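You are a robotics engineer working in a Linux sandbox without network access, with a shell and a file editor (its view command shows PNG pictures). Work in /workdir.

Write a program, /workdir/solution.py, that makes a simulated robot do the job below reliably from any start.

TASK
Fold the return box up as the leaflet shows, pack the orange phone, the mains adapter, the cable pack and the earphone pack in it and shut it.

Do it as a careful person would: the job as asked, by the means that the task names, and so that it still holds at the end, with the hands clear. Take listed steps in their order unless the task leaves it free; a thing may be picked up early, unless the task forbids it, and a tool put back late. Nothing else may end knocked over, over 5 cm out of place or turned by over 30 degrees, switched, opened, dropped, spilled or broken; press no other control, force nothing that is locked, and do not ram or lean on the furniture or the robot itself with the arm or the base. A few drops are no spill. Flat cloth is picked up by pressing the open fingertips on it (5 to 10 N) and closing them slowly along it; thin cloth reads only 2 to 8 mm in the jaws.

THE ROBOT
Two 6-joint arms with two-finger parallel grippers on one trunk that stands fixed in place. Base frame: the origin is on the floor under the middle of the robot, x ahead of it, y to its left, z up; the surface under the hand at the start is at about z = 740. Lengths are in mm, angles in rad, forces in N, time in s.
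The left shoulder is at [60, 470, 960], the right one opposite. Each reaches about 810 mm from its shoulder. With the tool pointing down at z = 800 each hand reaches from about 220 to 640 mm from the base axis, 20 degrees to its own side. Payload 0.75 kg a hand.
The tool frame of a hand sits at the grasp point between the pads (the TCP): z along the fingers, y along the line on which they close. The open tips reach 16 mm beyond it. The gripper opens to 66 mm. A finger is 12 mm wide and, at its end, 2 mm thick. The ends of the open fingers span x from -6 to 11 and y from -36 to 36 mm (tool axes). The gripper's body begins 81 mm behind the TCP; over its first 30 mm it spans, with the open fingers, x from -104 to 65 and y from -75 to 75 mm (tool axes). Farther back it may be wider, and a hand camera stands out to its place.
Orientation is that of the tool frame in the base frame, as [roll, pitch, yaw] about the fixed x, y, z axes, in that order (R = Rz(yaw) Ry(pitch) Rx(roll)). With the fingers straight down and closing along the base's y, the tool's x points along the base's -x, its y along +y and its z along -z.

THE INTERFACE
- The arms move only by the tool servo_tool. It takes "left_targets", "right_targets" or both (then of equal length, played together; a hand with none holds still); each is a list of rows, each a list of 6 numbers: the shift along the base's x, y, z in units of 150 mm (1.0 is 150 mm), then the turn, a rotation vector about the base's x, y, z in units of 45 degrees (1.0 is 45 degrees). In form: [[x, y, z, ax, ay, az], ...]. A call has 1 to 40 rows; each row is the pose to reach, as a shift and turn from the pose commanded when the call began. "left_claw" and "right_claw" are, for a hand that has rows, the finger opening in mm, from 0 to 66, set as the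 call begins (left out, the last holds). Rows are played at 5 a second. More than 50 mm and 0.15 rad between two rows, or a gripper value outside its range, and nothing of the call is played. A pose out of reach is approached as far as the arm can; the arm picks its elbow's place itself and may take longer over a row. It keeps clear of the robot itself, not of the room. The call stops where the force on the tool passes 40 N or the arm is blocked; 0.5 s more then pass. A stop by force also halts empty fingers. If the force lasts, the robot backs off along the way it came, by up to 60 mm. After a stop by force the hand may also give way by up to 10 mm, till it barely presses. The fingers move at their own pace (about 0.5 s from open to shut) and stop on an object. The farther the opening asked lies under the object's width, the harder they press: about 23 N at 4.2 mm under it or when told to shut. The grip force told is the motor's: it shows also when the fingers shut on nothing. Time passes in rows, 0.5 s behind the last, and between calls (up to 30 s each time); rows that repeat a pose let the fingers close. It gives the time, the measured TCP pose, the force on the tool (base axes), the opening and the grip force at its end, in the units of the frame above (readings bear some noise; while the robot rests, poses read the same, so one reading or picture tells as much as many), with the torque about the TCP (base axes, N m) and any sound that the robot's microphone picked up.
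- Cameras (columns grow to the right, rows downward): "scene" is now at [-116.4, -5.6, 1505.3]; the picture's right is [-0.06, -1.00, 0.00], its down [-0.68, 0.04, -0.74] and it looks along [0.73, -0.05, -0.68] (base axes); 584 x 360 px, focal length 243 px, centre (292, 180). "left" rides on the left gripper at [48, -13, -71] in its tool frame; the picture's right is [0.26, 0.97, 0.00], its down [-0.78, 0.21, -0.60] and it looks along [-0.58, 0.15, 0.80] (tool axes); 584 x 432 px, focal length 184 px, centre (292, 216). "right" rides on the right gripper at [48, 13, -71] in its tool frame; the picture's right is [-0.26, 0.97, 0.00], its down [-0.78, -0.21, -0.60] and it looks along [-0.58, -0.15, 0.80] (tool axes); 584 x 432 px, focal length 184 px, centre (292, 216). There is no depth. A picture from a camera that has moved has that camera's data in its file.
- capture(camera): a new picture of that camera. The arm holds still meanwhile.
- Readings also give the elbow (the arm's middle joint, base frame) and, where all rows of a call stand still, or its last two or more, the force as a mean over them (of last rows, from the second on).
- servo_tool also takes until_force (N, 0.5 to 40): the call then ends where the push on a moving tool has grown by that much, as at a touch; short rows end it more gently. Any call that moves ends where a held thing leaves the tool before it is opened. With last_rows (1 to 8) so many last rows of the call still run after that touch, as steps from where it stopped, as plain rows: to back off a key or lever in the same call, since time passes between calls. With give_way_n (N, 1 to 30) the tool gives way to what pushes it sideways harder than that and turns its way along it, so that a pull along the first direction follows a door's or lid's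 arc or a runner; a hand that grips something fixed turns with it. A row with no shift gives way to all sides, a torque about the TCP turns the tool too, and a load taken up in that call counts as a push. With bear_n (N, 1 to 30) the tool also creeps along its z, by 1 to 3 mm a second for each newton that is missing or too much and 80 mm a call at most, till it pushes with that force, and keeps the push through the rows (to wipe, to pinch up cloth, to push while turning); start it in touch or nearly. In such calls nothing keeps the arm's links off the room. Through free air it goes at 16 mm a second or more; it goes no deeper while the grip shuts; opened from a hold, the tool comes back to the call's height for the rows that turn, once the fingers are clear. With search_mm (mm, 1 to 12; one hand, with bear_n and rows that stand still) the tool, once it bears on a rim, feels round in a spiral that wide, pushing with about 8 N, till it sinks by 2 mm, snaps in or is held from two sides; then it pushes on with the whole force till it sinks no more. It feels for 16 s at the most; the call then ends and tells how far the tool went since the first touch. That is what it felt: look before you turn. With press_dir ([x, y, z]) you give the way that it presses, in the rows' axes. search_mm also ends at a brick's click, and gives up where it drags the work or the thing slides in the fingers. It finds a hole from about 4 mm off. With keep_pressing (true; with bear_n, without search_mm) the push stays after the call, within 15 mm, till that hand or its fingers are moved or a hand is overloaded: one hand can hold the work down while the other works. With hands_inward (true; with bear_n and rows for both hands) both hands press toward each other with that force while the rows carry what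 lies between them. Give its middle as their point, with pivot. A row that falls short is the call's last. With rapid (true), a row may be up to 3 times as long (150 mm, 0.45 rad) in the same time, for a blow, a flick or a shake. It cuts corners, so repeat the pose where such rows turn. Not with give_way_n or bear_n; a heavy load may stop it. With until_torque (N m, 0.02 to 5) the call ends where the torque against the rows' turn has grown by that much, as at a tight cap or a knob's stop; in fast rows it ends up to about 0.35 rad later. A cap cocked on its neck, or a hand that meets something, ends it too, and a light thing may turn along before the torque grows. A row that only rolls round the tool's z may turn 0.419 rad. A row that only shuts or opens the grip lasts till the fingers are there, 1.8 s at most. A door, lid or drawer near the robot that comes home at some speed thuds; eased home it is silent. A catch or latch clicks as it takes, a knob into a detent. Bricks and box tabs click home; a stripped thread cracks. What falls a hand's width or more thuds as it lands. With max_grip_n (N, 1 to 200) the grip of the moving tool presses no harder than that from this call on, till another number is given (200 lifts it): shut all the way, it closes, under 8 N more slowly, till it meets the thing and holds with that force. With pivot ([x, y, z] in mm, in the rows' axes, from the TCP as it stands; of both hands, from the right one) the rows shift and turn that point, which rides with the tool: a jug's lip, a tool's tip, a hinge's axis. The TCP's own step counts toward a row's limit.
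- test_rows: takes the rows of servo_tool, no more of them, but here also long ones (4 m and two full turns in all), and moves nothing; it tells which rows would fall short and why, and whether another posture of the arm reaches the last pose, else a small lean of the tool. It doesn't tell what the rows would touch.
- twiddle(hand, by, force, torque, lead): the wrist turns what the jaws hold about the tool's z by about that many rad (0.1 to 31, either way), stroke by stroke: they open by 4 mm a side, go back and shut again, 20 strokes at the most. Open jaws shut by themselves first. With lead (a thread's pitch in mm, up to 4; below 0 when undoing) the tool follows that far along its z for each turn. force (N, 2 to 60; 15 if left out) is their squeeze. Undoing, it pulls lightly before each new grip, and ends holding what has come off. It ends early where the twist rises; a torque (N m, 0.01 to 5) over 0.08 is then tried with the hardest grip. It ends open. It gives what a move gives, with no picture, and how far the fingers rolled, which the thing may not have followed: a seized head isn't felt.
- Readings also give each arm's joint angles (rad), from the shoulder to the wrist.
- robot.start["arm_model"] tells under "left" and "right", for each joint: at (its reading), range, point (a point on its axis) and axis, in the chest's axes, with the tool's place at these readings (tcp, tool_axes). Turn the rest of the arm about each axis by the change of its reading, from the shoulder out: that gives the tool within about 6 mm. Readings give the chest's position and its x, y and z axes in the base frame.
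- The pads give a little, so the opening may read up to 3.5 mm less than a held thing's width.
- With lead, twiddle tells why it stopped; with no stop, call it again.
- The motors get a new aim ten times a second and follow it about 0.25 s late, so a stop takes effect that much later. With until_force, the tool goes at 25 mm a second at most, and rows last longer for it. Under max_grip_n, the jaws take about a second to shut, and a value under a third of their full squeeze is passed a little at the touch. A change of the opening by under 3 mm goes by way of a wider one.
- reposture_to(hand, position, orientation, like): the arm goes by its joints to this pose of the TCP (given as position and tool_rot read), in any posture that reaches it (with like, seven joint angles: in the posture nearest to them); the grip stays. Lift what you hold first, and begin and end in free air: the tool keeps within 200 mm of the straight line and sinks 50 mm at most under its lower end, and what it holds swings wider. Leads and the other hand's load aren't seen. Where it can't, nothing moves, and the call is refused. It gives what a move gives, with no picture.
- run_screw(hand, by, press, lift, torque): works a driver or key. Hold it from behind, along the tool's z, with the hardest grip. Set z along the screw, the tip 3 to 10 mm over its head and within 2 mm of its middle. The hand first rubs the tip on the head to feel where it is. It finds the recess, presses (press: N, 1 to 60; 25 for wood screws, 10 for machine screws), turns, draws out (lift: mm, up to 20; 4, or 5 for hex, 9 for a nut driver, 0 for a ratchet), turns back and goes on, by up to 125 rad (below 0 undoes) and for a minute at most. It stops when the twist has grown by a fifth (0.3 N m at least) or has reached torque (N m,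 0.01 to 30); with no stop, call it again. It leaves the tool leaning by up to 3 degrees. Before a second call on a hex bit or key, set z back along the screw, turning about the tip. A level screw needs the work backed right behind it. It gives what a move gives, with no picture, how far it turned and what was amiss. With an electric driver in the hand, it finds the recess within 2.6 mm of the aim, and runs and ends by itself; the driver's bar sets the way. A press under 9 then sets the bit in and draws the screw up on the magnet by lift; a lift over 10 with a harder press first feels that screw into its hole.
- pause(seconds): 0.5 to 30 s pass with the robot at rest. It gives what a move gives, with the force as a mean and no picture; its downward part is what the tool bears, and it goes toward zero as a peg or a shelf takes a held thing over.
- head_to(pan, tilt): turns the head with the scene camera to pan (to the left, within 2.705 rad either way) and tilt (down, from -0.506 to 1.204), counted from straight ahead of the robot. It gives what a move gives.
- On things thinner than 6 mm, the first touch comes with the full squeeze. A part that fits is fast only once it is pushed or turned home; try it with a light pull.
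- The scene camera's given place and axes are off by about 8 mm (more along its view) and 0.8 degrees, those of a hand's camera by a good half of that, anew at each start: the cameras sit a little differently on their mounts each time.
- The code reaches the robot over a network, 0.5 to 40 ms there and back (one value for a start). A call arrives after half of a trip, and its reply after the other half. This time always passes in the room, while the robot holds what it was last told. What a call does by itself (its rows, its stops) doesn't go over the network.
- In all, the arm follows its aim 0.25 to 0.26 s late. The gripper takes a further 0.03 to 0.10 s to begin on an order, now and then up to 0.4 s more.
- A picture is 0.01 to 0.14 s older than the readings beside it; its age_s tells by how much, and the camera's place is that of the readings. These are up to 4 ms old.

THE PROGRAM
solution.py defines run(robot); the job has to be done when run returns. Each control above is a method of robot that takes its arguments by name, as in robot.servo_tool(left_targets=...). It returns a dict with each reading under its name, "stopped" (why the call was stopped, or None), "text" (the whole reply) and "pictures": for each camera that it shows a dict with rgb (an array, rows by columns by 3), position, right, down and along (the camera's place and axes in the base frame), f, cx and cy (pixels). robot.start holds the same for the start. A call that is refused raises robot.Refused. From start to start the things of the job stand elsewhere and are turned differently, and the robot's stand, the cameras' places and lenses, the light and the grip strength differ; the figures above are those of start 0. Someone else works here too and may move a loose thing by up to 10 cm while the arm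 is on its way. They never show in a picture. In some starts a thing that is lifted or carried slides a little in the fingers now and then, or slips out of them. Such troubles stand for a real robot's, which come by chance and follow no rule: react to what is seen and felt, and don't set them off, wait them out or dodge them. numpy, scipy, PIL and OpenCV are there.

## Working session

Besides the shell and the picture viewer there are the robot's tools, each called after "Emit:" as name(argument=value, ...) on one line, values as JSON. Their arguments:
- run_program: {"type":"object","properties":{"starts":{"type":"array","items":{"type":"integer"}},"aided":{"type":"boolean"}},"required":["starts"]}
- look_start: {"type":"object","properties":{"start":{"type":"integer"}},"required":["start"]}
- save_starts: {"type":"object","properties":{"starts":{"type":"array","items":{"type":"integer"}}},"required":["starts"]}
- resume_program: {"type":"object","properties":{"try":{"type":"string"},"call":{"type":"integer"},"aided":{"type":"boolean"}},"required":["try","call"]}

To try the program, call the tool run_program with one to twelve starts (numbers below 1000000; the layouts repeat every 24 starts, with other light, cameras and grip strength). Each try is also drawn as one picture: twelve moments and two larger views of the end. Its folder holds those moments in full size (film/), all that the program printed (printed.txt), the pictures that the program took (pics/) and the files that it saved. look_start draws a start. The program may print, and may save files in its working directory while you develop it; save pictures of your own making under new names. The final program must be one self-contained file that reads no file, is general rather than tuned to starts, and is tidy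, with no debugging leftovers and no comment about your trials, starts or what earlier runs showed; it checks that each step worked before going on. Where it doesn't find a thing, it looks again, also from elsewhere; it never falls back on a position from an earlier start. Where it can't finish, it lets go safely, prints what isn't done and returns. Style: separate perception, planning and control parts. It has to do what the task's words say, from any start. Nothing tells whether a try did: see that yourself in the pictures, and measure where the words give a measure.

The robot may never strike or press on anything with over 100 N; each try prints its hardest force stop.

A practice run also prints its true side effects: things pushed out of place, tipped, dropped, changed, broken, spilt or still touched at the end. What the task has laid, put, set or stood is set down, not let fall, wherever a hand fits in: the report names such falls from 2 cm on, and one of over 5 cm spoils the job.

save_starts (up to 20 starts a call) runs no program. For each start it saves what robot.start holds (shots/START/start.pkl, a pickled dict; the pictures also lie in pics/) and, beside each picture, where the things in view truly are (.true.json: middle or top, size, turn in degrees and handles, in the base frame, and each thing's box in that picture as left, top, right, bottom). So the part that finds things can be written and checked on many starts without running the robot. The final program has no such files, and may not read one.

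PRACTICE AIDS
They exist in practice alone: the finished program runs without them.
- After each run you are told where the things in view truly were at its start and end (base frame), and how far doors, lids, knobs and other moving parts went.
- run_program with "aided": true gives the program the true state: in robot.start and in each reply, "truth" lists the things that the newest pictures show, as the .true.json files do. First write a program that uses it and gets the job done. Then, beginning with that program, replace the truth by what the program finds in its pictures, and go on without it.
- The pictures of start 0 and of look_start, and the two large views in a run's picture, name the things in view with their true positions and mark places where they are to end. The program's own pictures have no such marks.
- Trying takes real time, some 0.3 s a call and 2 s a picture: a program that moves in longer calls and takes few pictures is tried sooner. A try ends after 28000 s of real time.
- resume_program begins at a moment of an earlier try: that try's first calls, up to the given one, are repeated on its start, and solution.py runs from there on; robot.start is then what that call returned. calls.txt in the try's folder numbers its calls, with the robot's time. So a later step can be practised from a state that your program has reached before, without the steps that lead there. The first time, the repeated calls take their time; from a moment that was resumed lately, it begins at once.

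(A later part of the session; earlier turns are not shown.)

View /workdir/v/all0.png

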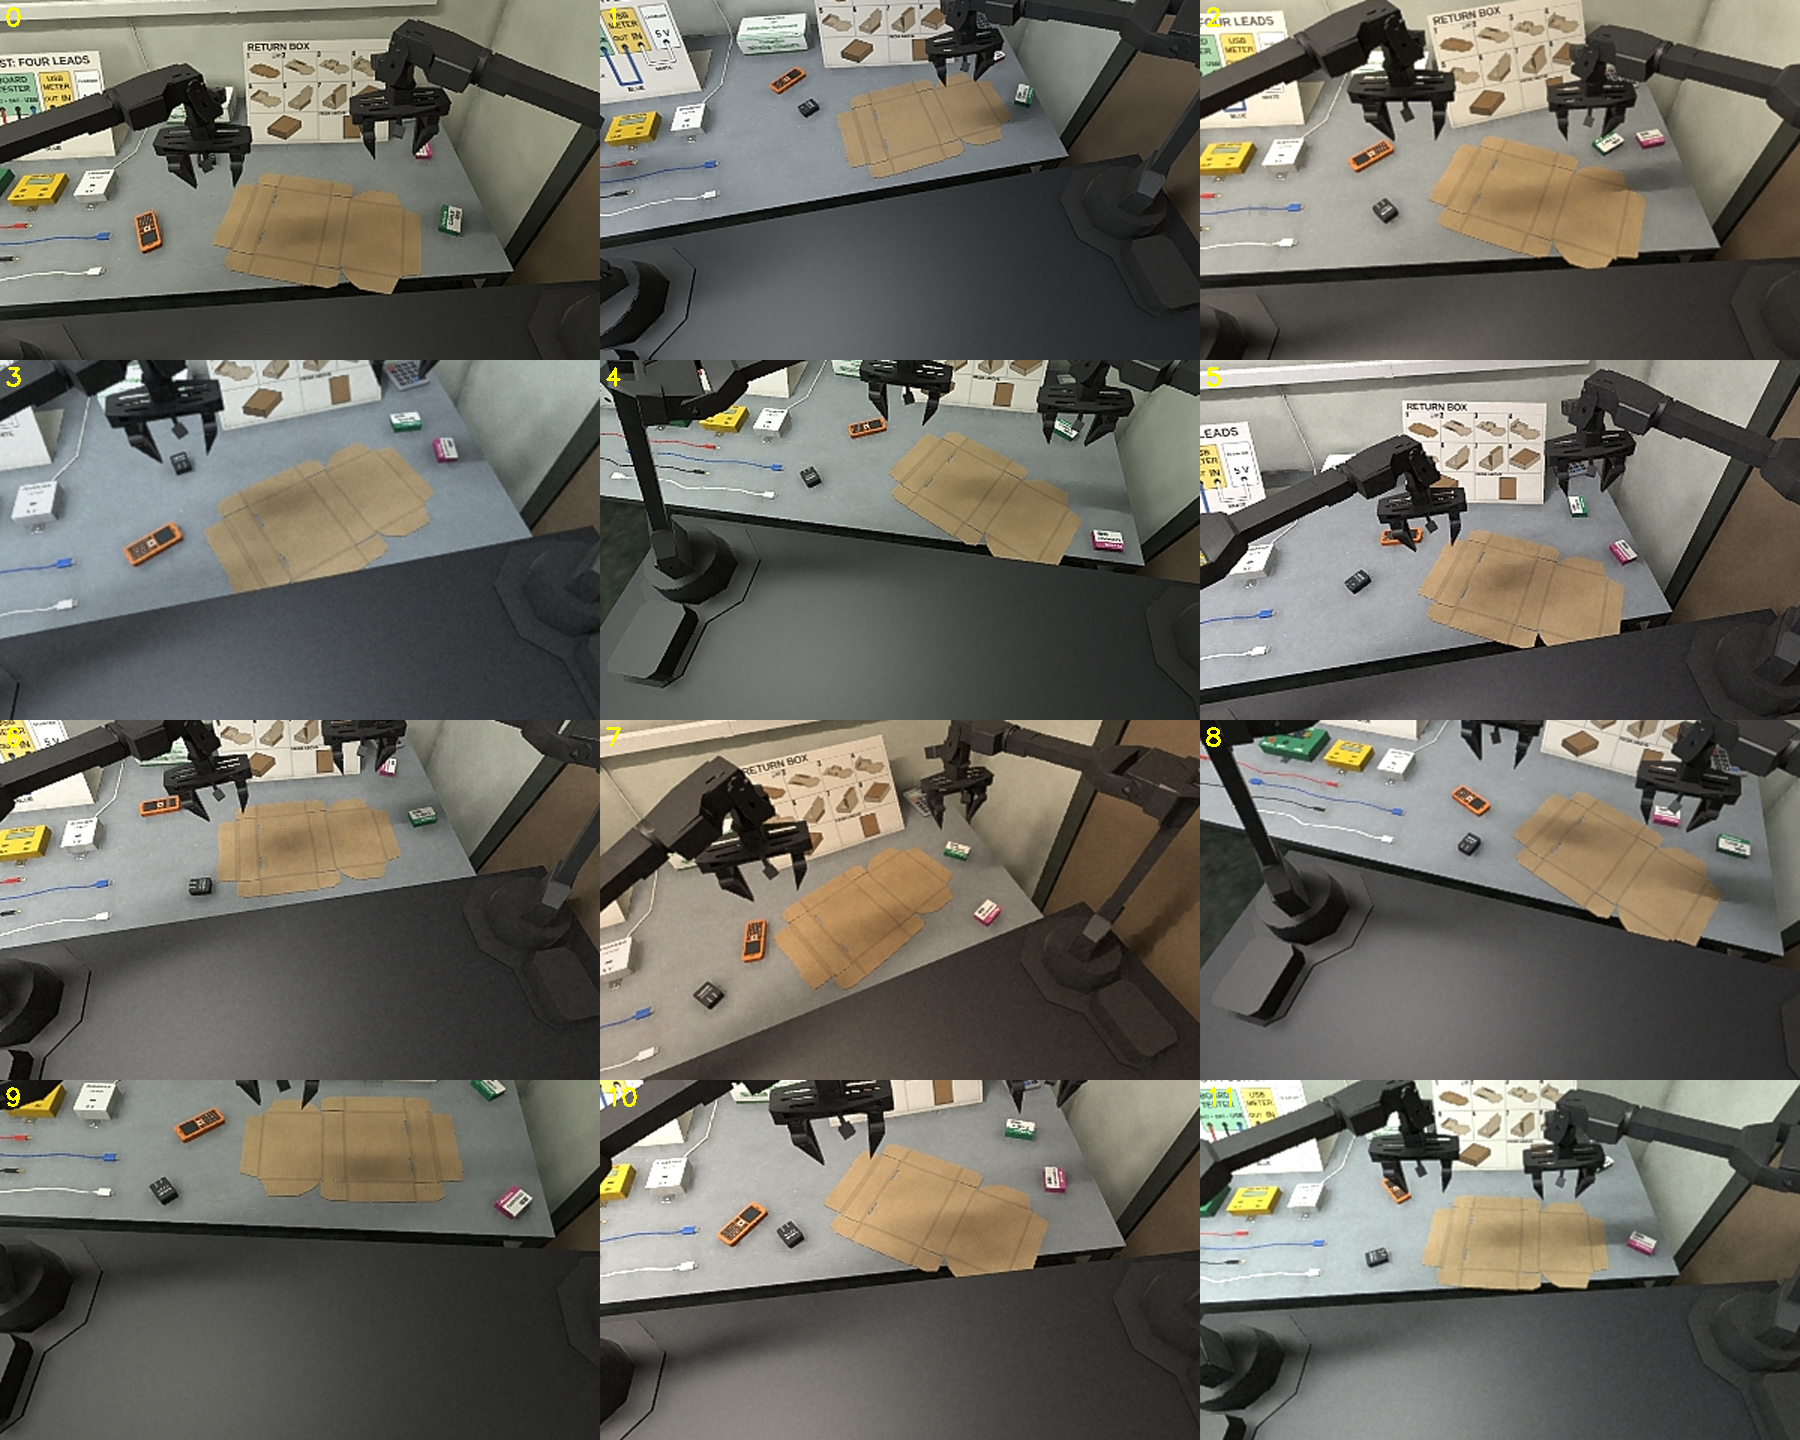

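View /workdir/v/all1.png

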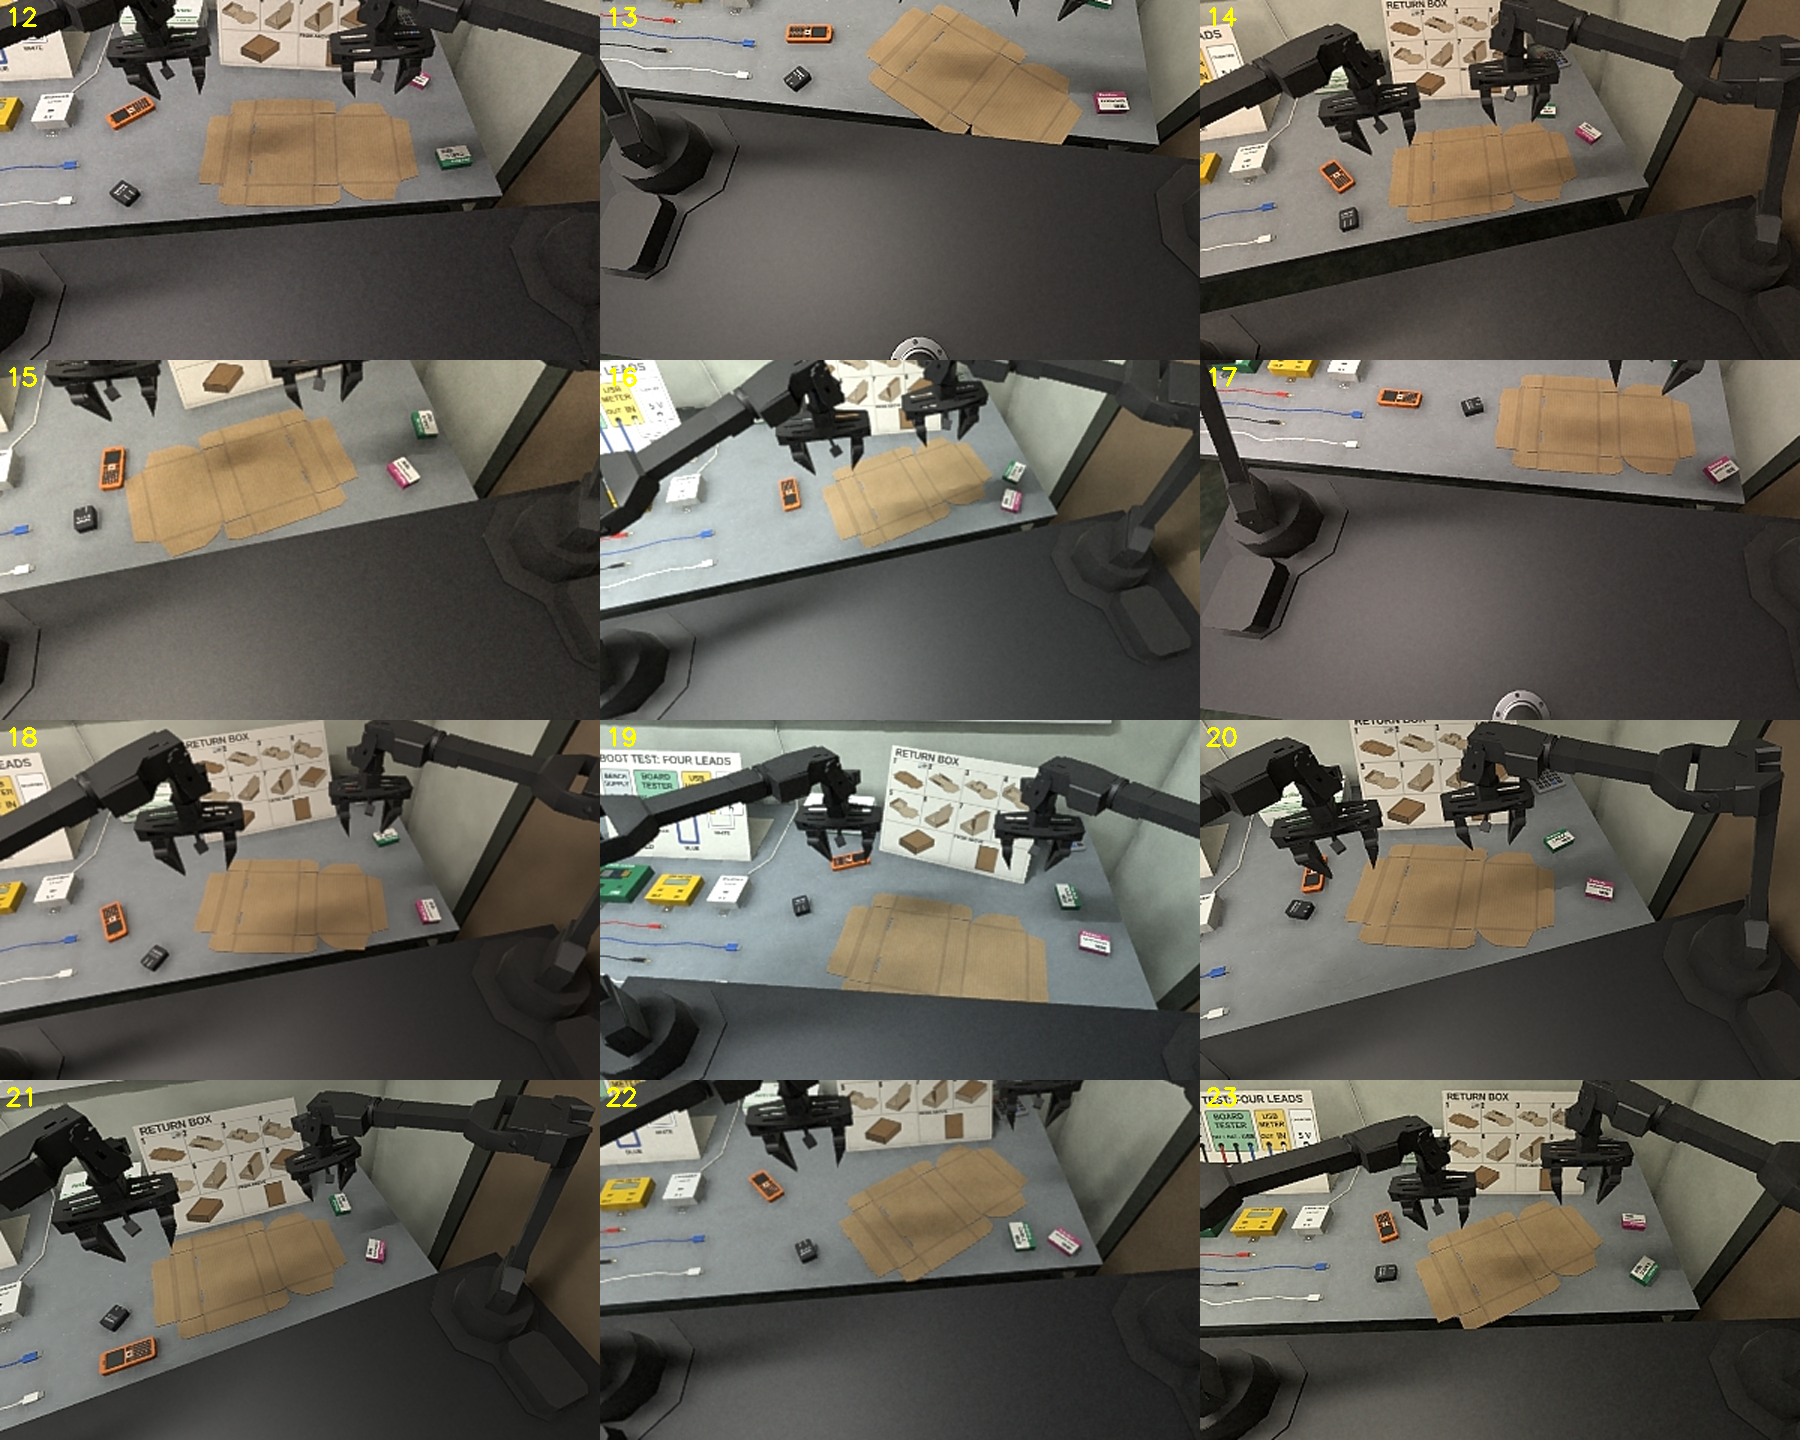

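```bash
cd /workdir; cat > solution.py <<'EOF'
import numpy as np, os, sys
from scipy.spatial.transform import Rotation as Rot
np.set_printoptions(precision=2,suppress=True)
def pose(r,h): return np.array(r[h+'_position']), Rot.from_euler('xyz',r[h+'_tool_rot'])
def run(robot):
    print(os.getcwd(), os.listdir('.'), sys.path, os.path.exists('/workdir/shots'))
    print([a for a in dir(robot) if not a.startswith('_')])
    cmd={h:pose(robot.start,h) for h in('left','right')}
    def go(goals,**kw):
        n=1
        for h,(p,R) in goals.items():
            n=max(n,int(np.linalg.norm(p-cmd[h][0])/35)+1,int((R*cmd[h][1].inv()).magnitude()/0.13)+1)
        a={}
        for h,(p,R) in goals.items():
            d=(p-cmd[h][0])/150; w=(R*cmd[h][1].inv()).as_rotvec()/(np.pi/4)
            a[h+'_targets']=[list(np.r_[d,w]*min(1,(i+1)/n)) for i in range(n+1)]
            cmd[h]=(np.array(p,float),R)
        r=robot.servo_tool(**a,**kw)
        print(r['text']); print(list(r['pictures']) if 'pictures' in r else None)
        for h in goals: print(h,'err',pose(r,h)[0]-cmd[h][0],np.degrees((pose(r,h)[1]*cmd[h][1].inv()).as_rotvec()))
        return r
    D=Rot.from_euler('xyz',[np.pi,0,np.pi])
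    go({'left':(np.array([330,350,1000.]),D)})
    for y,z in((-130,960),(30,960),(-130,860),(30,860)):
        go({'right':(np.array([600+(z-860)*0.4,y,z]),Rot.from_euler('y',-0.75)*D)})
        robot.capture(camera='right')
    go({'right':(np.array([400,-100,1000.]),D)})
    go({'right':(np.array([400,-60,950.]),Rot.from_euler('z',np.pi/2)*D),'left':(np.array([400,140,880.]),D)},right_claw=66,left_claw=0)
    robot.capture(camera='right');robot.capture(camera='left');robot.capture(camera='scene')
    go({'left':(np.array([400,140,880.]),Rot.from_euler('z',-np.pi/2)*D)},left_claw=0)
    robot.capture(camera='right');robot.capture(camera='left');robot.capture(camera='scene')
EOF
```

```text
(no output)
```

Emit:
run_program(starts=[0], aided=true)

```text
start 0: the program ran to its end; ended at 19 s after 18 calls; force stops 0; side effects: none; picture: runs/003_start0/film.png
truly, at the start (base frame, mm): return box middle [408.0, 26.0, 741.0], turned 165.0 degrees; orange phone middle [404.0, 377.0, 748.0], turned 114.0 degrees; return box inside top [408.0, 24.0, 743.0], turned 165.0 degrees; mains adapter middle [635.0, 276.0, 751.0], turned 11.0 degrees; cable pack middle [383.0, -351.0, 750.0], turned -24.0 degrees; earphone pack middle [629.0, -350.0, 749.0], turned 174.0 degrees; return box right front ear middle [314.0, 154.0, 741.0], turned to -0.0 degrees (shut 90.0, open 0.0); return box right side middle [288.0, 57.0, 741.0], turned to 0.0 degrees (shut 90.0, open 0.0); return box front wall middle [433.0, 122.0, 741.0], turned to -0.0 degrees (shut 90.0, open 0.0); return box wall top middle [440.0, 149.0, 741.0], turned to -0.0 degrees (shut 90.0, open 0.0); return box inner wall middle [447.0, 175.0, 741.0], turned to -0.0 degrees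 (shut 90.0, open 0.0); return box lid middle [359.0, -160.0, 741.0], turned to -0.0 degrees (shut 90.0, open 0.0); return box right lid wing middle [249.0, -134.0, 741.0], turned to 0.0 degrees (shut 90.0, open 0.0); return box lid flap middle [337.0, -246.0, 741.0], turned to 0.0 degrees (shut 90.0, open 0.0); return box right back ear middle [264.0, -38.0, 741.0], turned to 0.0 degrees (shut 90.0, open 0.0); return box back wall middle [383.0, -70.0, 741.0], turned to -0.0 degrees (shut 90.0, open 0.0)
truly, at the end (base frame, mm): return box middle [408.0, 26.0, 741.0], turned 165.0 degrees; orange phone middle [404.0, 377.0, 748.0], turned 114.0 degrees; return box inside top [408.0, 24.0, 743.0], turned 165.0 degrees; mains adapter middle [635.0, 276.0, 751.0], turned 11.0 degrees; cable pack middle [383.0, -351.0, 750.0], turned -24.0 degrees; earphone pack middle [629.0, -350.0, 749.0], turned 174.0 degrees; return box front wall middle [433.0, 122.0, 741.0], turned to -0.0 degrees (shut 90.0, open 0.0); return box wall top middle [440.0, 149.0, 741.0], turned to -0.0 degrees (shut 90.0, open 0.0); return box inner wall middle [447.0, 175.0, 741.0], turned to -0.0 degrees (shut 90.0, open 0.0); return box right front ear middle [314.0, 154.0, 741.0], turned to -0.0 degrees (shut 90.0, open 0.0); return box right side middle [288.0, 57.0, 741.0], turned to 0.0 degrees (shut 90.0, open 0.0); return box lid middle [359.0, -160.0, 741.0], turned to -0.0 degrees (shut 90.0, open 0.0); return box left front ear middle [553.0, 91.0, 741.0], turned to -0.0 degrees (shut 90.0, open 0.0); return box left lid wing middle [468.0, -192.0, 741.0], turned to 0.0 degrees (shut 90.0, open 0.0); return box lid flap middle [337.0, -246.0, 741.0], turned to 0.0 degrees (shut 90.0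, open 0.0); return box back wall middle [383.0, -70.0, 741.0], turned to -0.0 degrees (shut 90.0, open 0.0)
truly, parts that move: return box right front ear turns from 90 (shut) to 0 (open) degrees: -0 at the start, -0 to -0 on the way, -0 at the end; return box right side turns from 90 (shut) to 0 (open) degrees: 0 at the start, 0 to 0 on the way, 0 at the end; return box front wall turns from 90 (shut) to 0 (open) degrees: -0 at the start, -0 to -0 on the way, -0 at the end; return box wall top turns from 90 (shut) to 0 (open) degrees: -0 at the start, -0 to -0 on the way, -0 at the end; return box inner wall turns from 90 (shut) to 0 (open) degrees: -0 at the start, -0 to -0 on the way, -0 at the end; return box lid turns from 90 (shut) to 0 (open) degrees: -0 at the start, -0 to -0 on the way, -0 at the end; return box right lid wing turns from 90 (shut) to 0 (open) degrees: 0 at the start, 0 to 0 on the way, 0 at the end; return box lid flap turns from 90 (shut) to 0 (open) degrees: 0 at the start, 0 to 0 on the way, 0 at the end
orce: 0.0
left_joint angles: [0.405, -0.183, 0.0, 1.977, 0.012, 1.358, 0.405]
left_elbow: [64.0, 468.2, 1265.9]
right_position: [398.2, -209.1, 991.4]
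right_tool_rot: [-3.138, -0.012, -3.14]
right_contact_force: [9.6, 9.1, 0.8]
right_torque: [0.13, -0.3, -0.03]
right_gripper_width: 65.9
right_finger_force: 0.1
right_joint angles: [0.654, 0.253, 0.0, 1.466, 0.005, 1.435, 0.651]
right_elbow: [164.9, -388.9, 1235.1]
right joints allow a turn about the tool's z of: [2.269, -3.665]
chest position: [0.1, 0.2, 960.0]
chest axes: [[1.0, 0.0, 0.0], [0.0, 1.0, 0.0], [0.0, 0.0, 1.0]]
head pan, tilt: [-0.061, 0.745]
[]
right err [  -1.8 -109.1   -8.6] [-0.21  0.69  0.09]
clock: 15.6
left_position: [398.2, 143.8, 881.9]
left_tool_rot: [-3.135, 0.002, -3.138]
left_contact_force: [-9.8, 9.2, -1.6]
left_torque: [-0.17, -0.14, 0.01]
left_gripper_width: 0.0
left_finger_force: 18.2
left_joint angles: [0.766, 0.483, 0.0, 1.485, 0.005, 1.168, 0.768]
left_elbow: [199.0, 337.0, 1198.0]
right_position: [395.3, -174.9, 952.8]
right_tool_rot: [3.112, 0.002, -1.578]
right_contact_force: [-5.7, -6.1, -0.2]
right_torque: [-0.16, 0.27, -0.04]
right_gripper_width: 65.9
right_finger_force: 0.2
right_joint angles: [0.714, 0.351, 0.0, 1.452, 0.021, 1.36, -0.855]
right_elbow: [179.9, -366.1, 1221.0]
left joints allow a turn about the tool's z of: [3.84, -2.269]
right joints allow a turn about the tool's z of: [3.84, -2.094]
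chest position: [0.1, 0.2, 960.0]
chest axes: [[1.0, 0.0, 0.0], [0.0, 1.0, 0.0], [0.0, 0.0, 1.0]]
head pan, tilt: [-0.061, 0.745]
[]
right err [  -4.7 -114.9    2.8] [ 0.12  1.7  -0.41]
left err [-1.8  3.8  1.9] [-0.38 -0.12  0.21]
clock: 19.1
left_position: [397.6, 142.1, 881.4]
left_tool_rot: [-3.114, 0.0, 1.578]
left_contact_force: [-7.6, 6.7, -1.0]
left_torque: [-0.05, 0.0, 0.05]
left_gripper_width: 0.0
left_finger_force: 18.1
left_joint angles: [0.763, 0.503, 0.0, 1.454, 0.021, 1.204, -0.81]
left_elbow: [202.2, 334.1, 1194.0]
right_position: [396.0, -173.8, 952.0]
right_tool_rot: [3.112, 0.002, -1.574]
right_contact_force: [-8.2, -7.7, -2.7]
right_torque: [0.19, -0.21, -0.05]
right_gripper_width: 65.9
right_finger_force: 0.0
right_joint angles: [0.714, 0.354, 0.0, 1.449, 0.019, 1.36, -0.859]
right_elbow: [181.1, -365.0, 1221.0]
left joints allow a turn about the tool's z of: [2.094, -3.84]
chest position: [0.1, 0.2, 960.0]
chest axes: [[1.0, 0.0, 0.0], [0.0, 1.0, 0.0], [0.0, 0.0, 1.0]]
head pan, tilt: [-0.061, 0.745]
[]
left err [-2.4  2.1  1.4] [-0.01  1.58  0.41]
```

```bash
cd /workdir; ls runs/003_start0 runs/003_start0/*/; cat runs/003_start0/calls.txt | cut -c1-200; grep -v -E "^(chest|head|left_|right_(tor|gri|fin|elb|joi))" runs/003_start0/printed.txt | head -70
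```

```text
runs/003_start0:
calls.txt
film
film.png
pics
printed.txt
solution.py

runs/003_start0/film/:
00_0s.png
01_0s.png
02_6s.png
03_6s.png
04_12s.png
05_12s.png
06_16s.png
07_16s.png
08_19s.png
09_19s.png
10_19s.png
11_19s.png

runs/003_start0/pics/:
000_left.json
000_left.png
000_right.json
000_right.png
000_scene.json
000_scene.png
003_right.json
003_right.png
006_right.json
006_right.png
008_right.json
008_right.png
010_right.json
010_right.png
014_right.json
014_right.png
015_left.json
015_left.png
016_scene.json
016_scene.png
018_right.json
018_right.png
019_left.json
019_left.png
020_scene.json
020_scene.png
1 2.0 s servo_tool
2 4.7 s servo_tool
3 4.8 s capture
4 5.8 s servo_tool
5 5.8 s capture
6 8.0 s servo_tool
7 8.1 s capture
8 9.8 s servo_tool
9 9.9 s capture
10 12.2 s servo_tool
11 15.6 s servo_tool
12 15.6 s capture
13 15.7 s capture
14 15.7 s capture
15 19.1 s servo_tool
16 19.1 s capture
17 19.1 s capture
18 19.2 s capture
['Refused', 'start']
clock: 2.0
right_position: [317.6, -156.0, 1070.8]
right_tool_rot: [-3.137, -0.01, -3.14]
right_contact_force: [-3.9, -3.3, -3.1]
left joints allow a turn about the tool's z of: [3.316, -2.618]
[]
left err [0.4 1.  0.2] [-0.21  0.8  -0.02]
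clock: 4.7
right_position: [633.3, -126.7, 956.7]
right_tool_rot: [-3.136, 0.737, -3.128]
right_contact_force: [-15.1, -11.0, -1.3]
right joints allow a turn about the tool's z of: [2.094, -3.84]
[]
right err [-6.7  3.3 -3.3] [-0.24  0.74  0.56]
clock: 5.8
right_position: [636.9, -80.6, 954.0]
right_tool_rot: [-3.134, 0.74, -3.126]
right_contact_force: [-5.7, -6.6, 1.7]
right hand out of reach, approached as far as the arm can: row 2 (row 2: the arm is stretched; short by 15.0 mm and 0.0 rad)
right joints allow a turn about the tool's z of: [2.269, -3.84]
[]
right err [  -3.1 -110.6   -6. ] [-0.32  0.57  0.6 ]
clock: 8.0
right_position: [591.8, -242.7, 840.5]
right_tool_rot: [-3.126, 0.721, -3.121]
right_contact_force: [12.1, 7.7, -5.3]
right joints allow a turn about the tool's z of: [1.745, -4.189]
[]
right err [  -8.2 -112.7  -19.5] [-0.68  1.65  0.58]
clock: 9.8
right_position: [592.9, -85.4, 855.8]
right_tool_rot: [3.138, 0.749, -3.134]
right_contact_force: [-11.8, -12.7, 1.5]
right joints allow a turn about the tool's z of: [1.745, -4.189]
[]
right err [  -7.1 -115.4   -4.2] [0.15 0.06 0.58]
clock: 12.2
right_position: [398.2, -209.1, 991.4]
right_tool_rot: [-3.138, -0.012, -3.14]
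right_contact_force: [9.6, 9.1, 0.8]
right joints allow a turn about the tool's z of: [2.269, -3.665]
[]
right err [  -1.8 -109.1   -8.6] [-0.21  0.69  0.09]
clock: 15.6
right_position: [395.3, -174.9, 952.8]
right_tool_rot: [3.112, 0.002, -1.578]
right_contact_force: [-5.7, -6.1, -0.2]
left joints allow a turn about the tool's z of: [3.84, -2.269]
right joints allow a turn about the tool's z of: [3.84, -2.094]
[]
right err [  -4.7 -114.9    2.8] [ 0.12  1.7  -0.41]
left err [-1.8  3.8  1.9] [-0.38 -0.12  0.21]
clock: 19.1
right_position: [396.0, -173.8, 952.0]
right_tool_rot: [3.112, 0.002, -1.574]
right_contact_force: [-8.2, -7.7, -2.7]
left joints allow a turn about the tool's z of: [2.094, -3.84]
[]
left err [-2.4  2.1  1.4] [-0.01  1.58  0.41]
```

View /workdir/runs/003_start0/film.png

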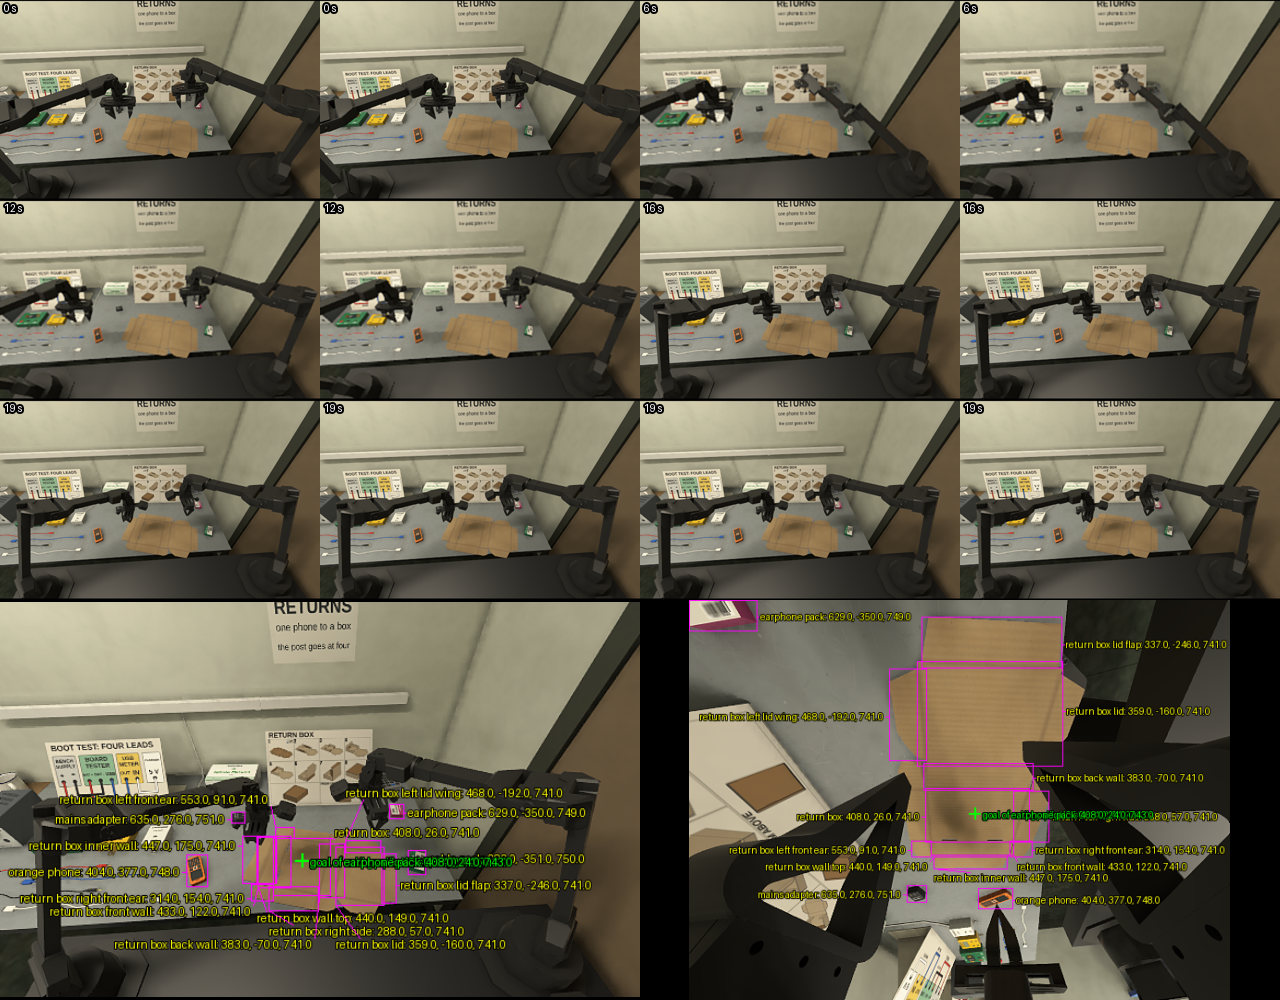

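```bash
cd /workdir; python3 -c "
import cv2, numpy as np
ims=[cv2.rotate(cv2.imread(f'runs/003_start0/pics/{n}_right.png'),cv2.ROTATE_180) for n in ['003','006','008','010']]
ims=[cv2.resize(i,None,fx=1.5,fy=1.5,interpolation=cv2.INTER_CUBIC) for i in ims]
cv2.imwrite('v/a.png',np.vstack([np.hstack(ims[:2]),np.hstack(ims[2:])]))
"
```

```text
(no output)
```

View /workdir/v/a.png

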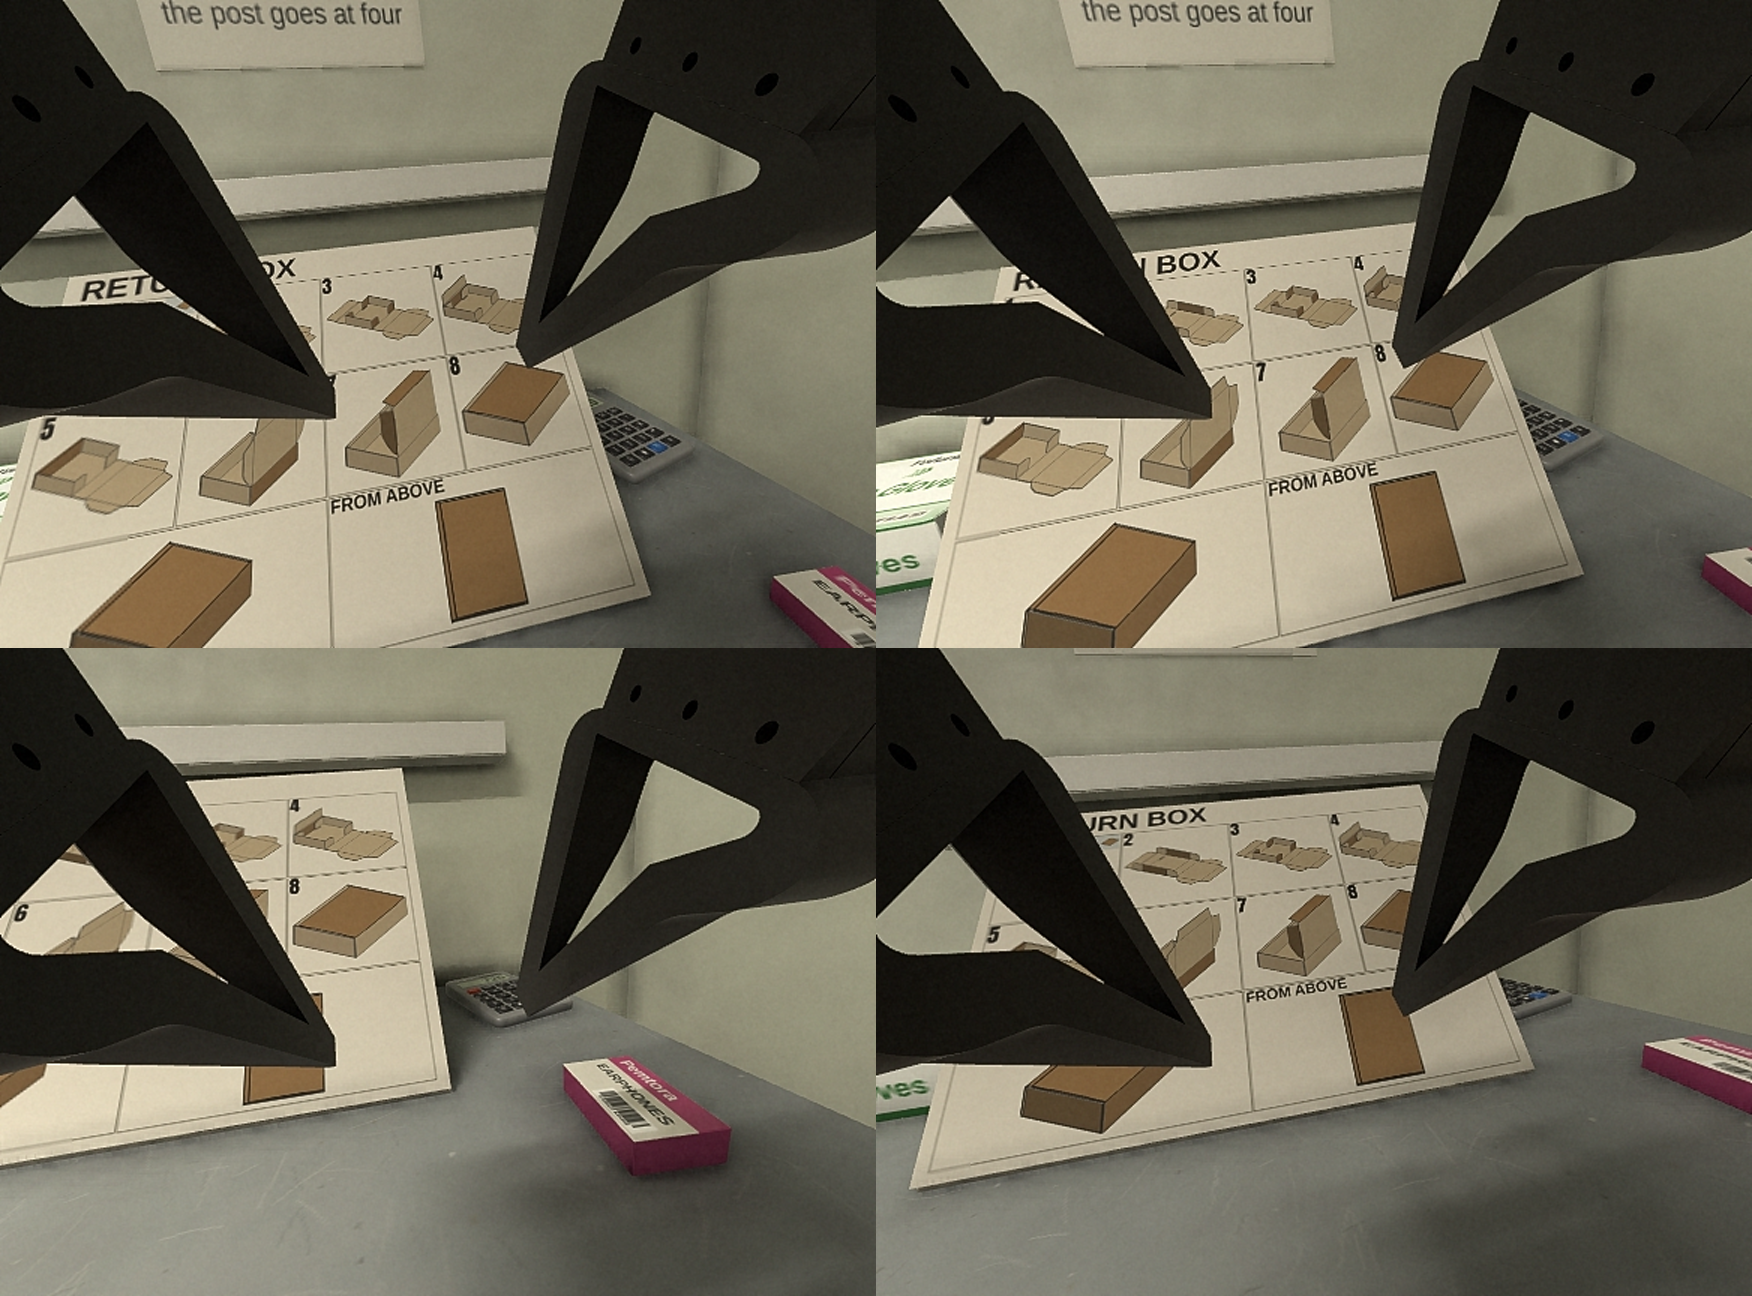

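```bash
cd /workdir; python3 -c "
import cv2, numpy as np
L=lambda n:cv2.rotate(cv2.imread(f'runs/003_start0/pics/{n}_right.png'),cv2.ROTATE_180)
z=lambda i,f:cv2.resize(i,None,fx=f,fy=f,interpolation=cv2.INTER_LANCZOS4)
a=z(L('003')[170:360,10:400],4); b=z(L('010')[100:200,130:390],6)
cv2.imwrite('v/a.png',np.vstack([a,b]))
ims=[cv2.imread(f'runs/003_start0/pics/{n}.png') for n in ['014_right','018_right','019_left','015_left']]
ims=[z((255*(i/255.)**0.6).astype('uint8'),1.5) for i in ims]
cv2.imwrite('v/b.png',np.vstack([np.hstack(ims[:2]),np.hstack(ims[2:])]))
"
```

```text
(no output)
```

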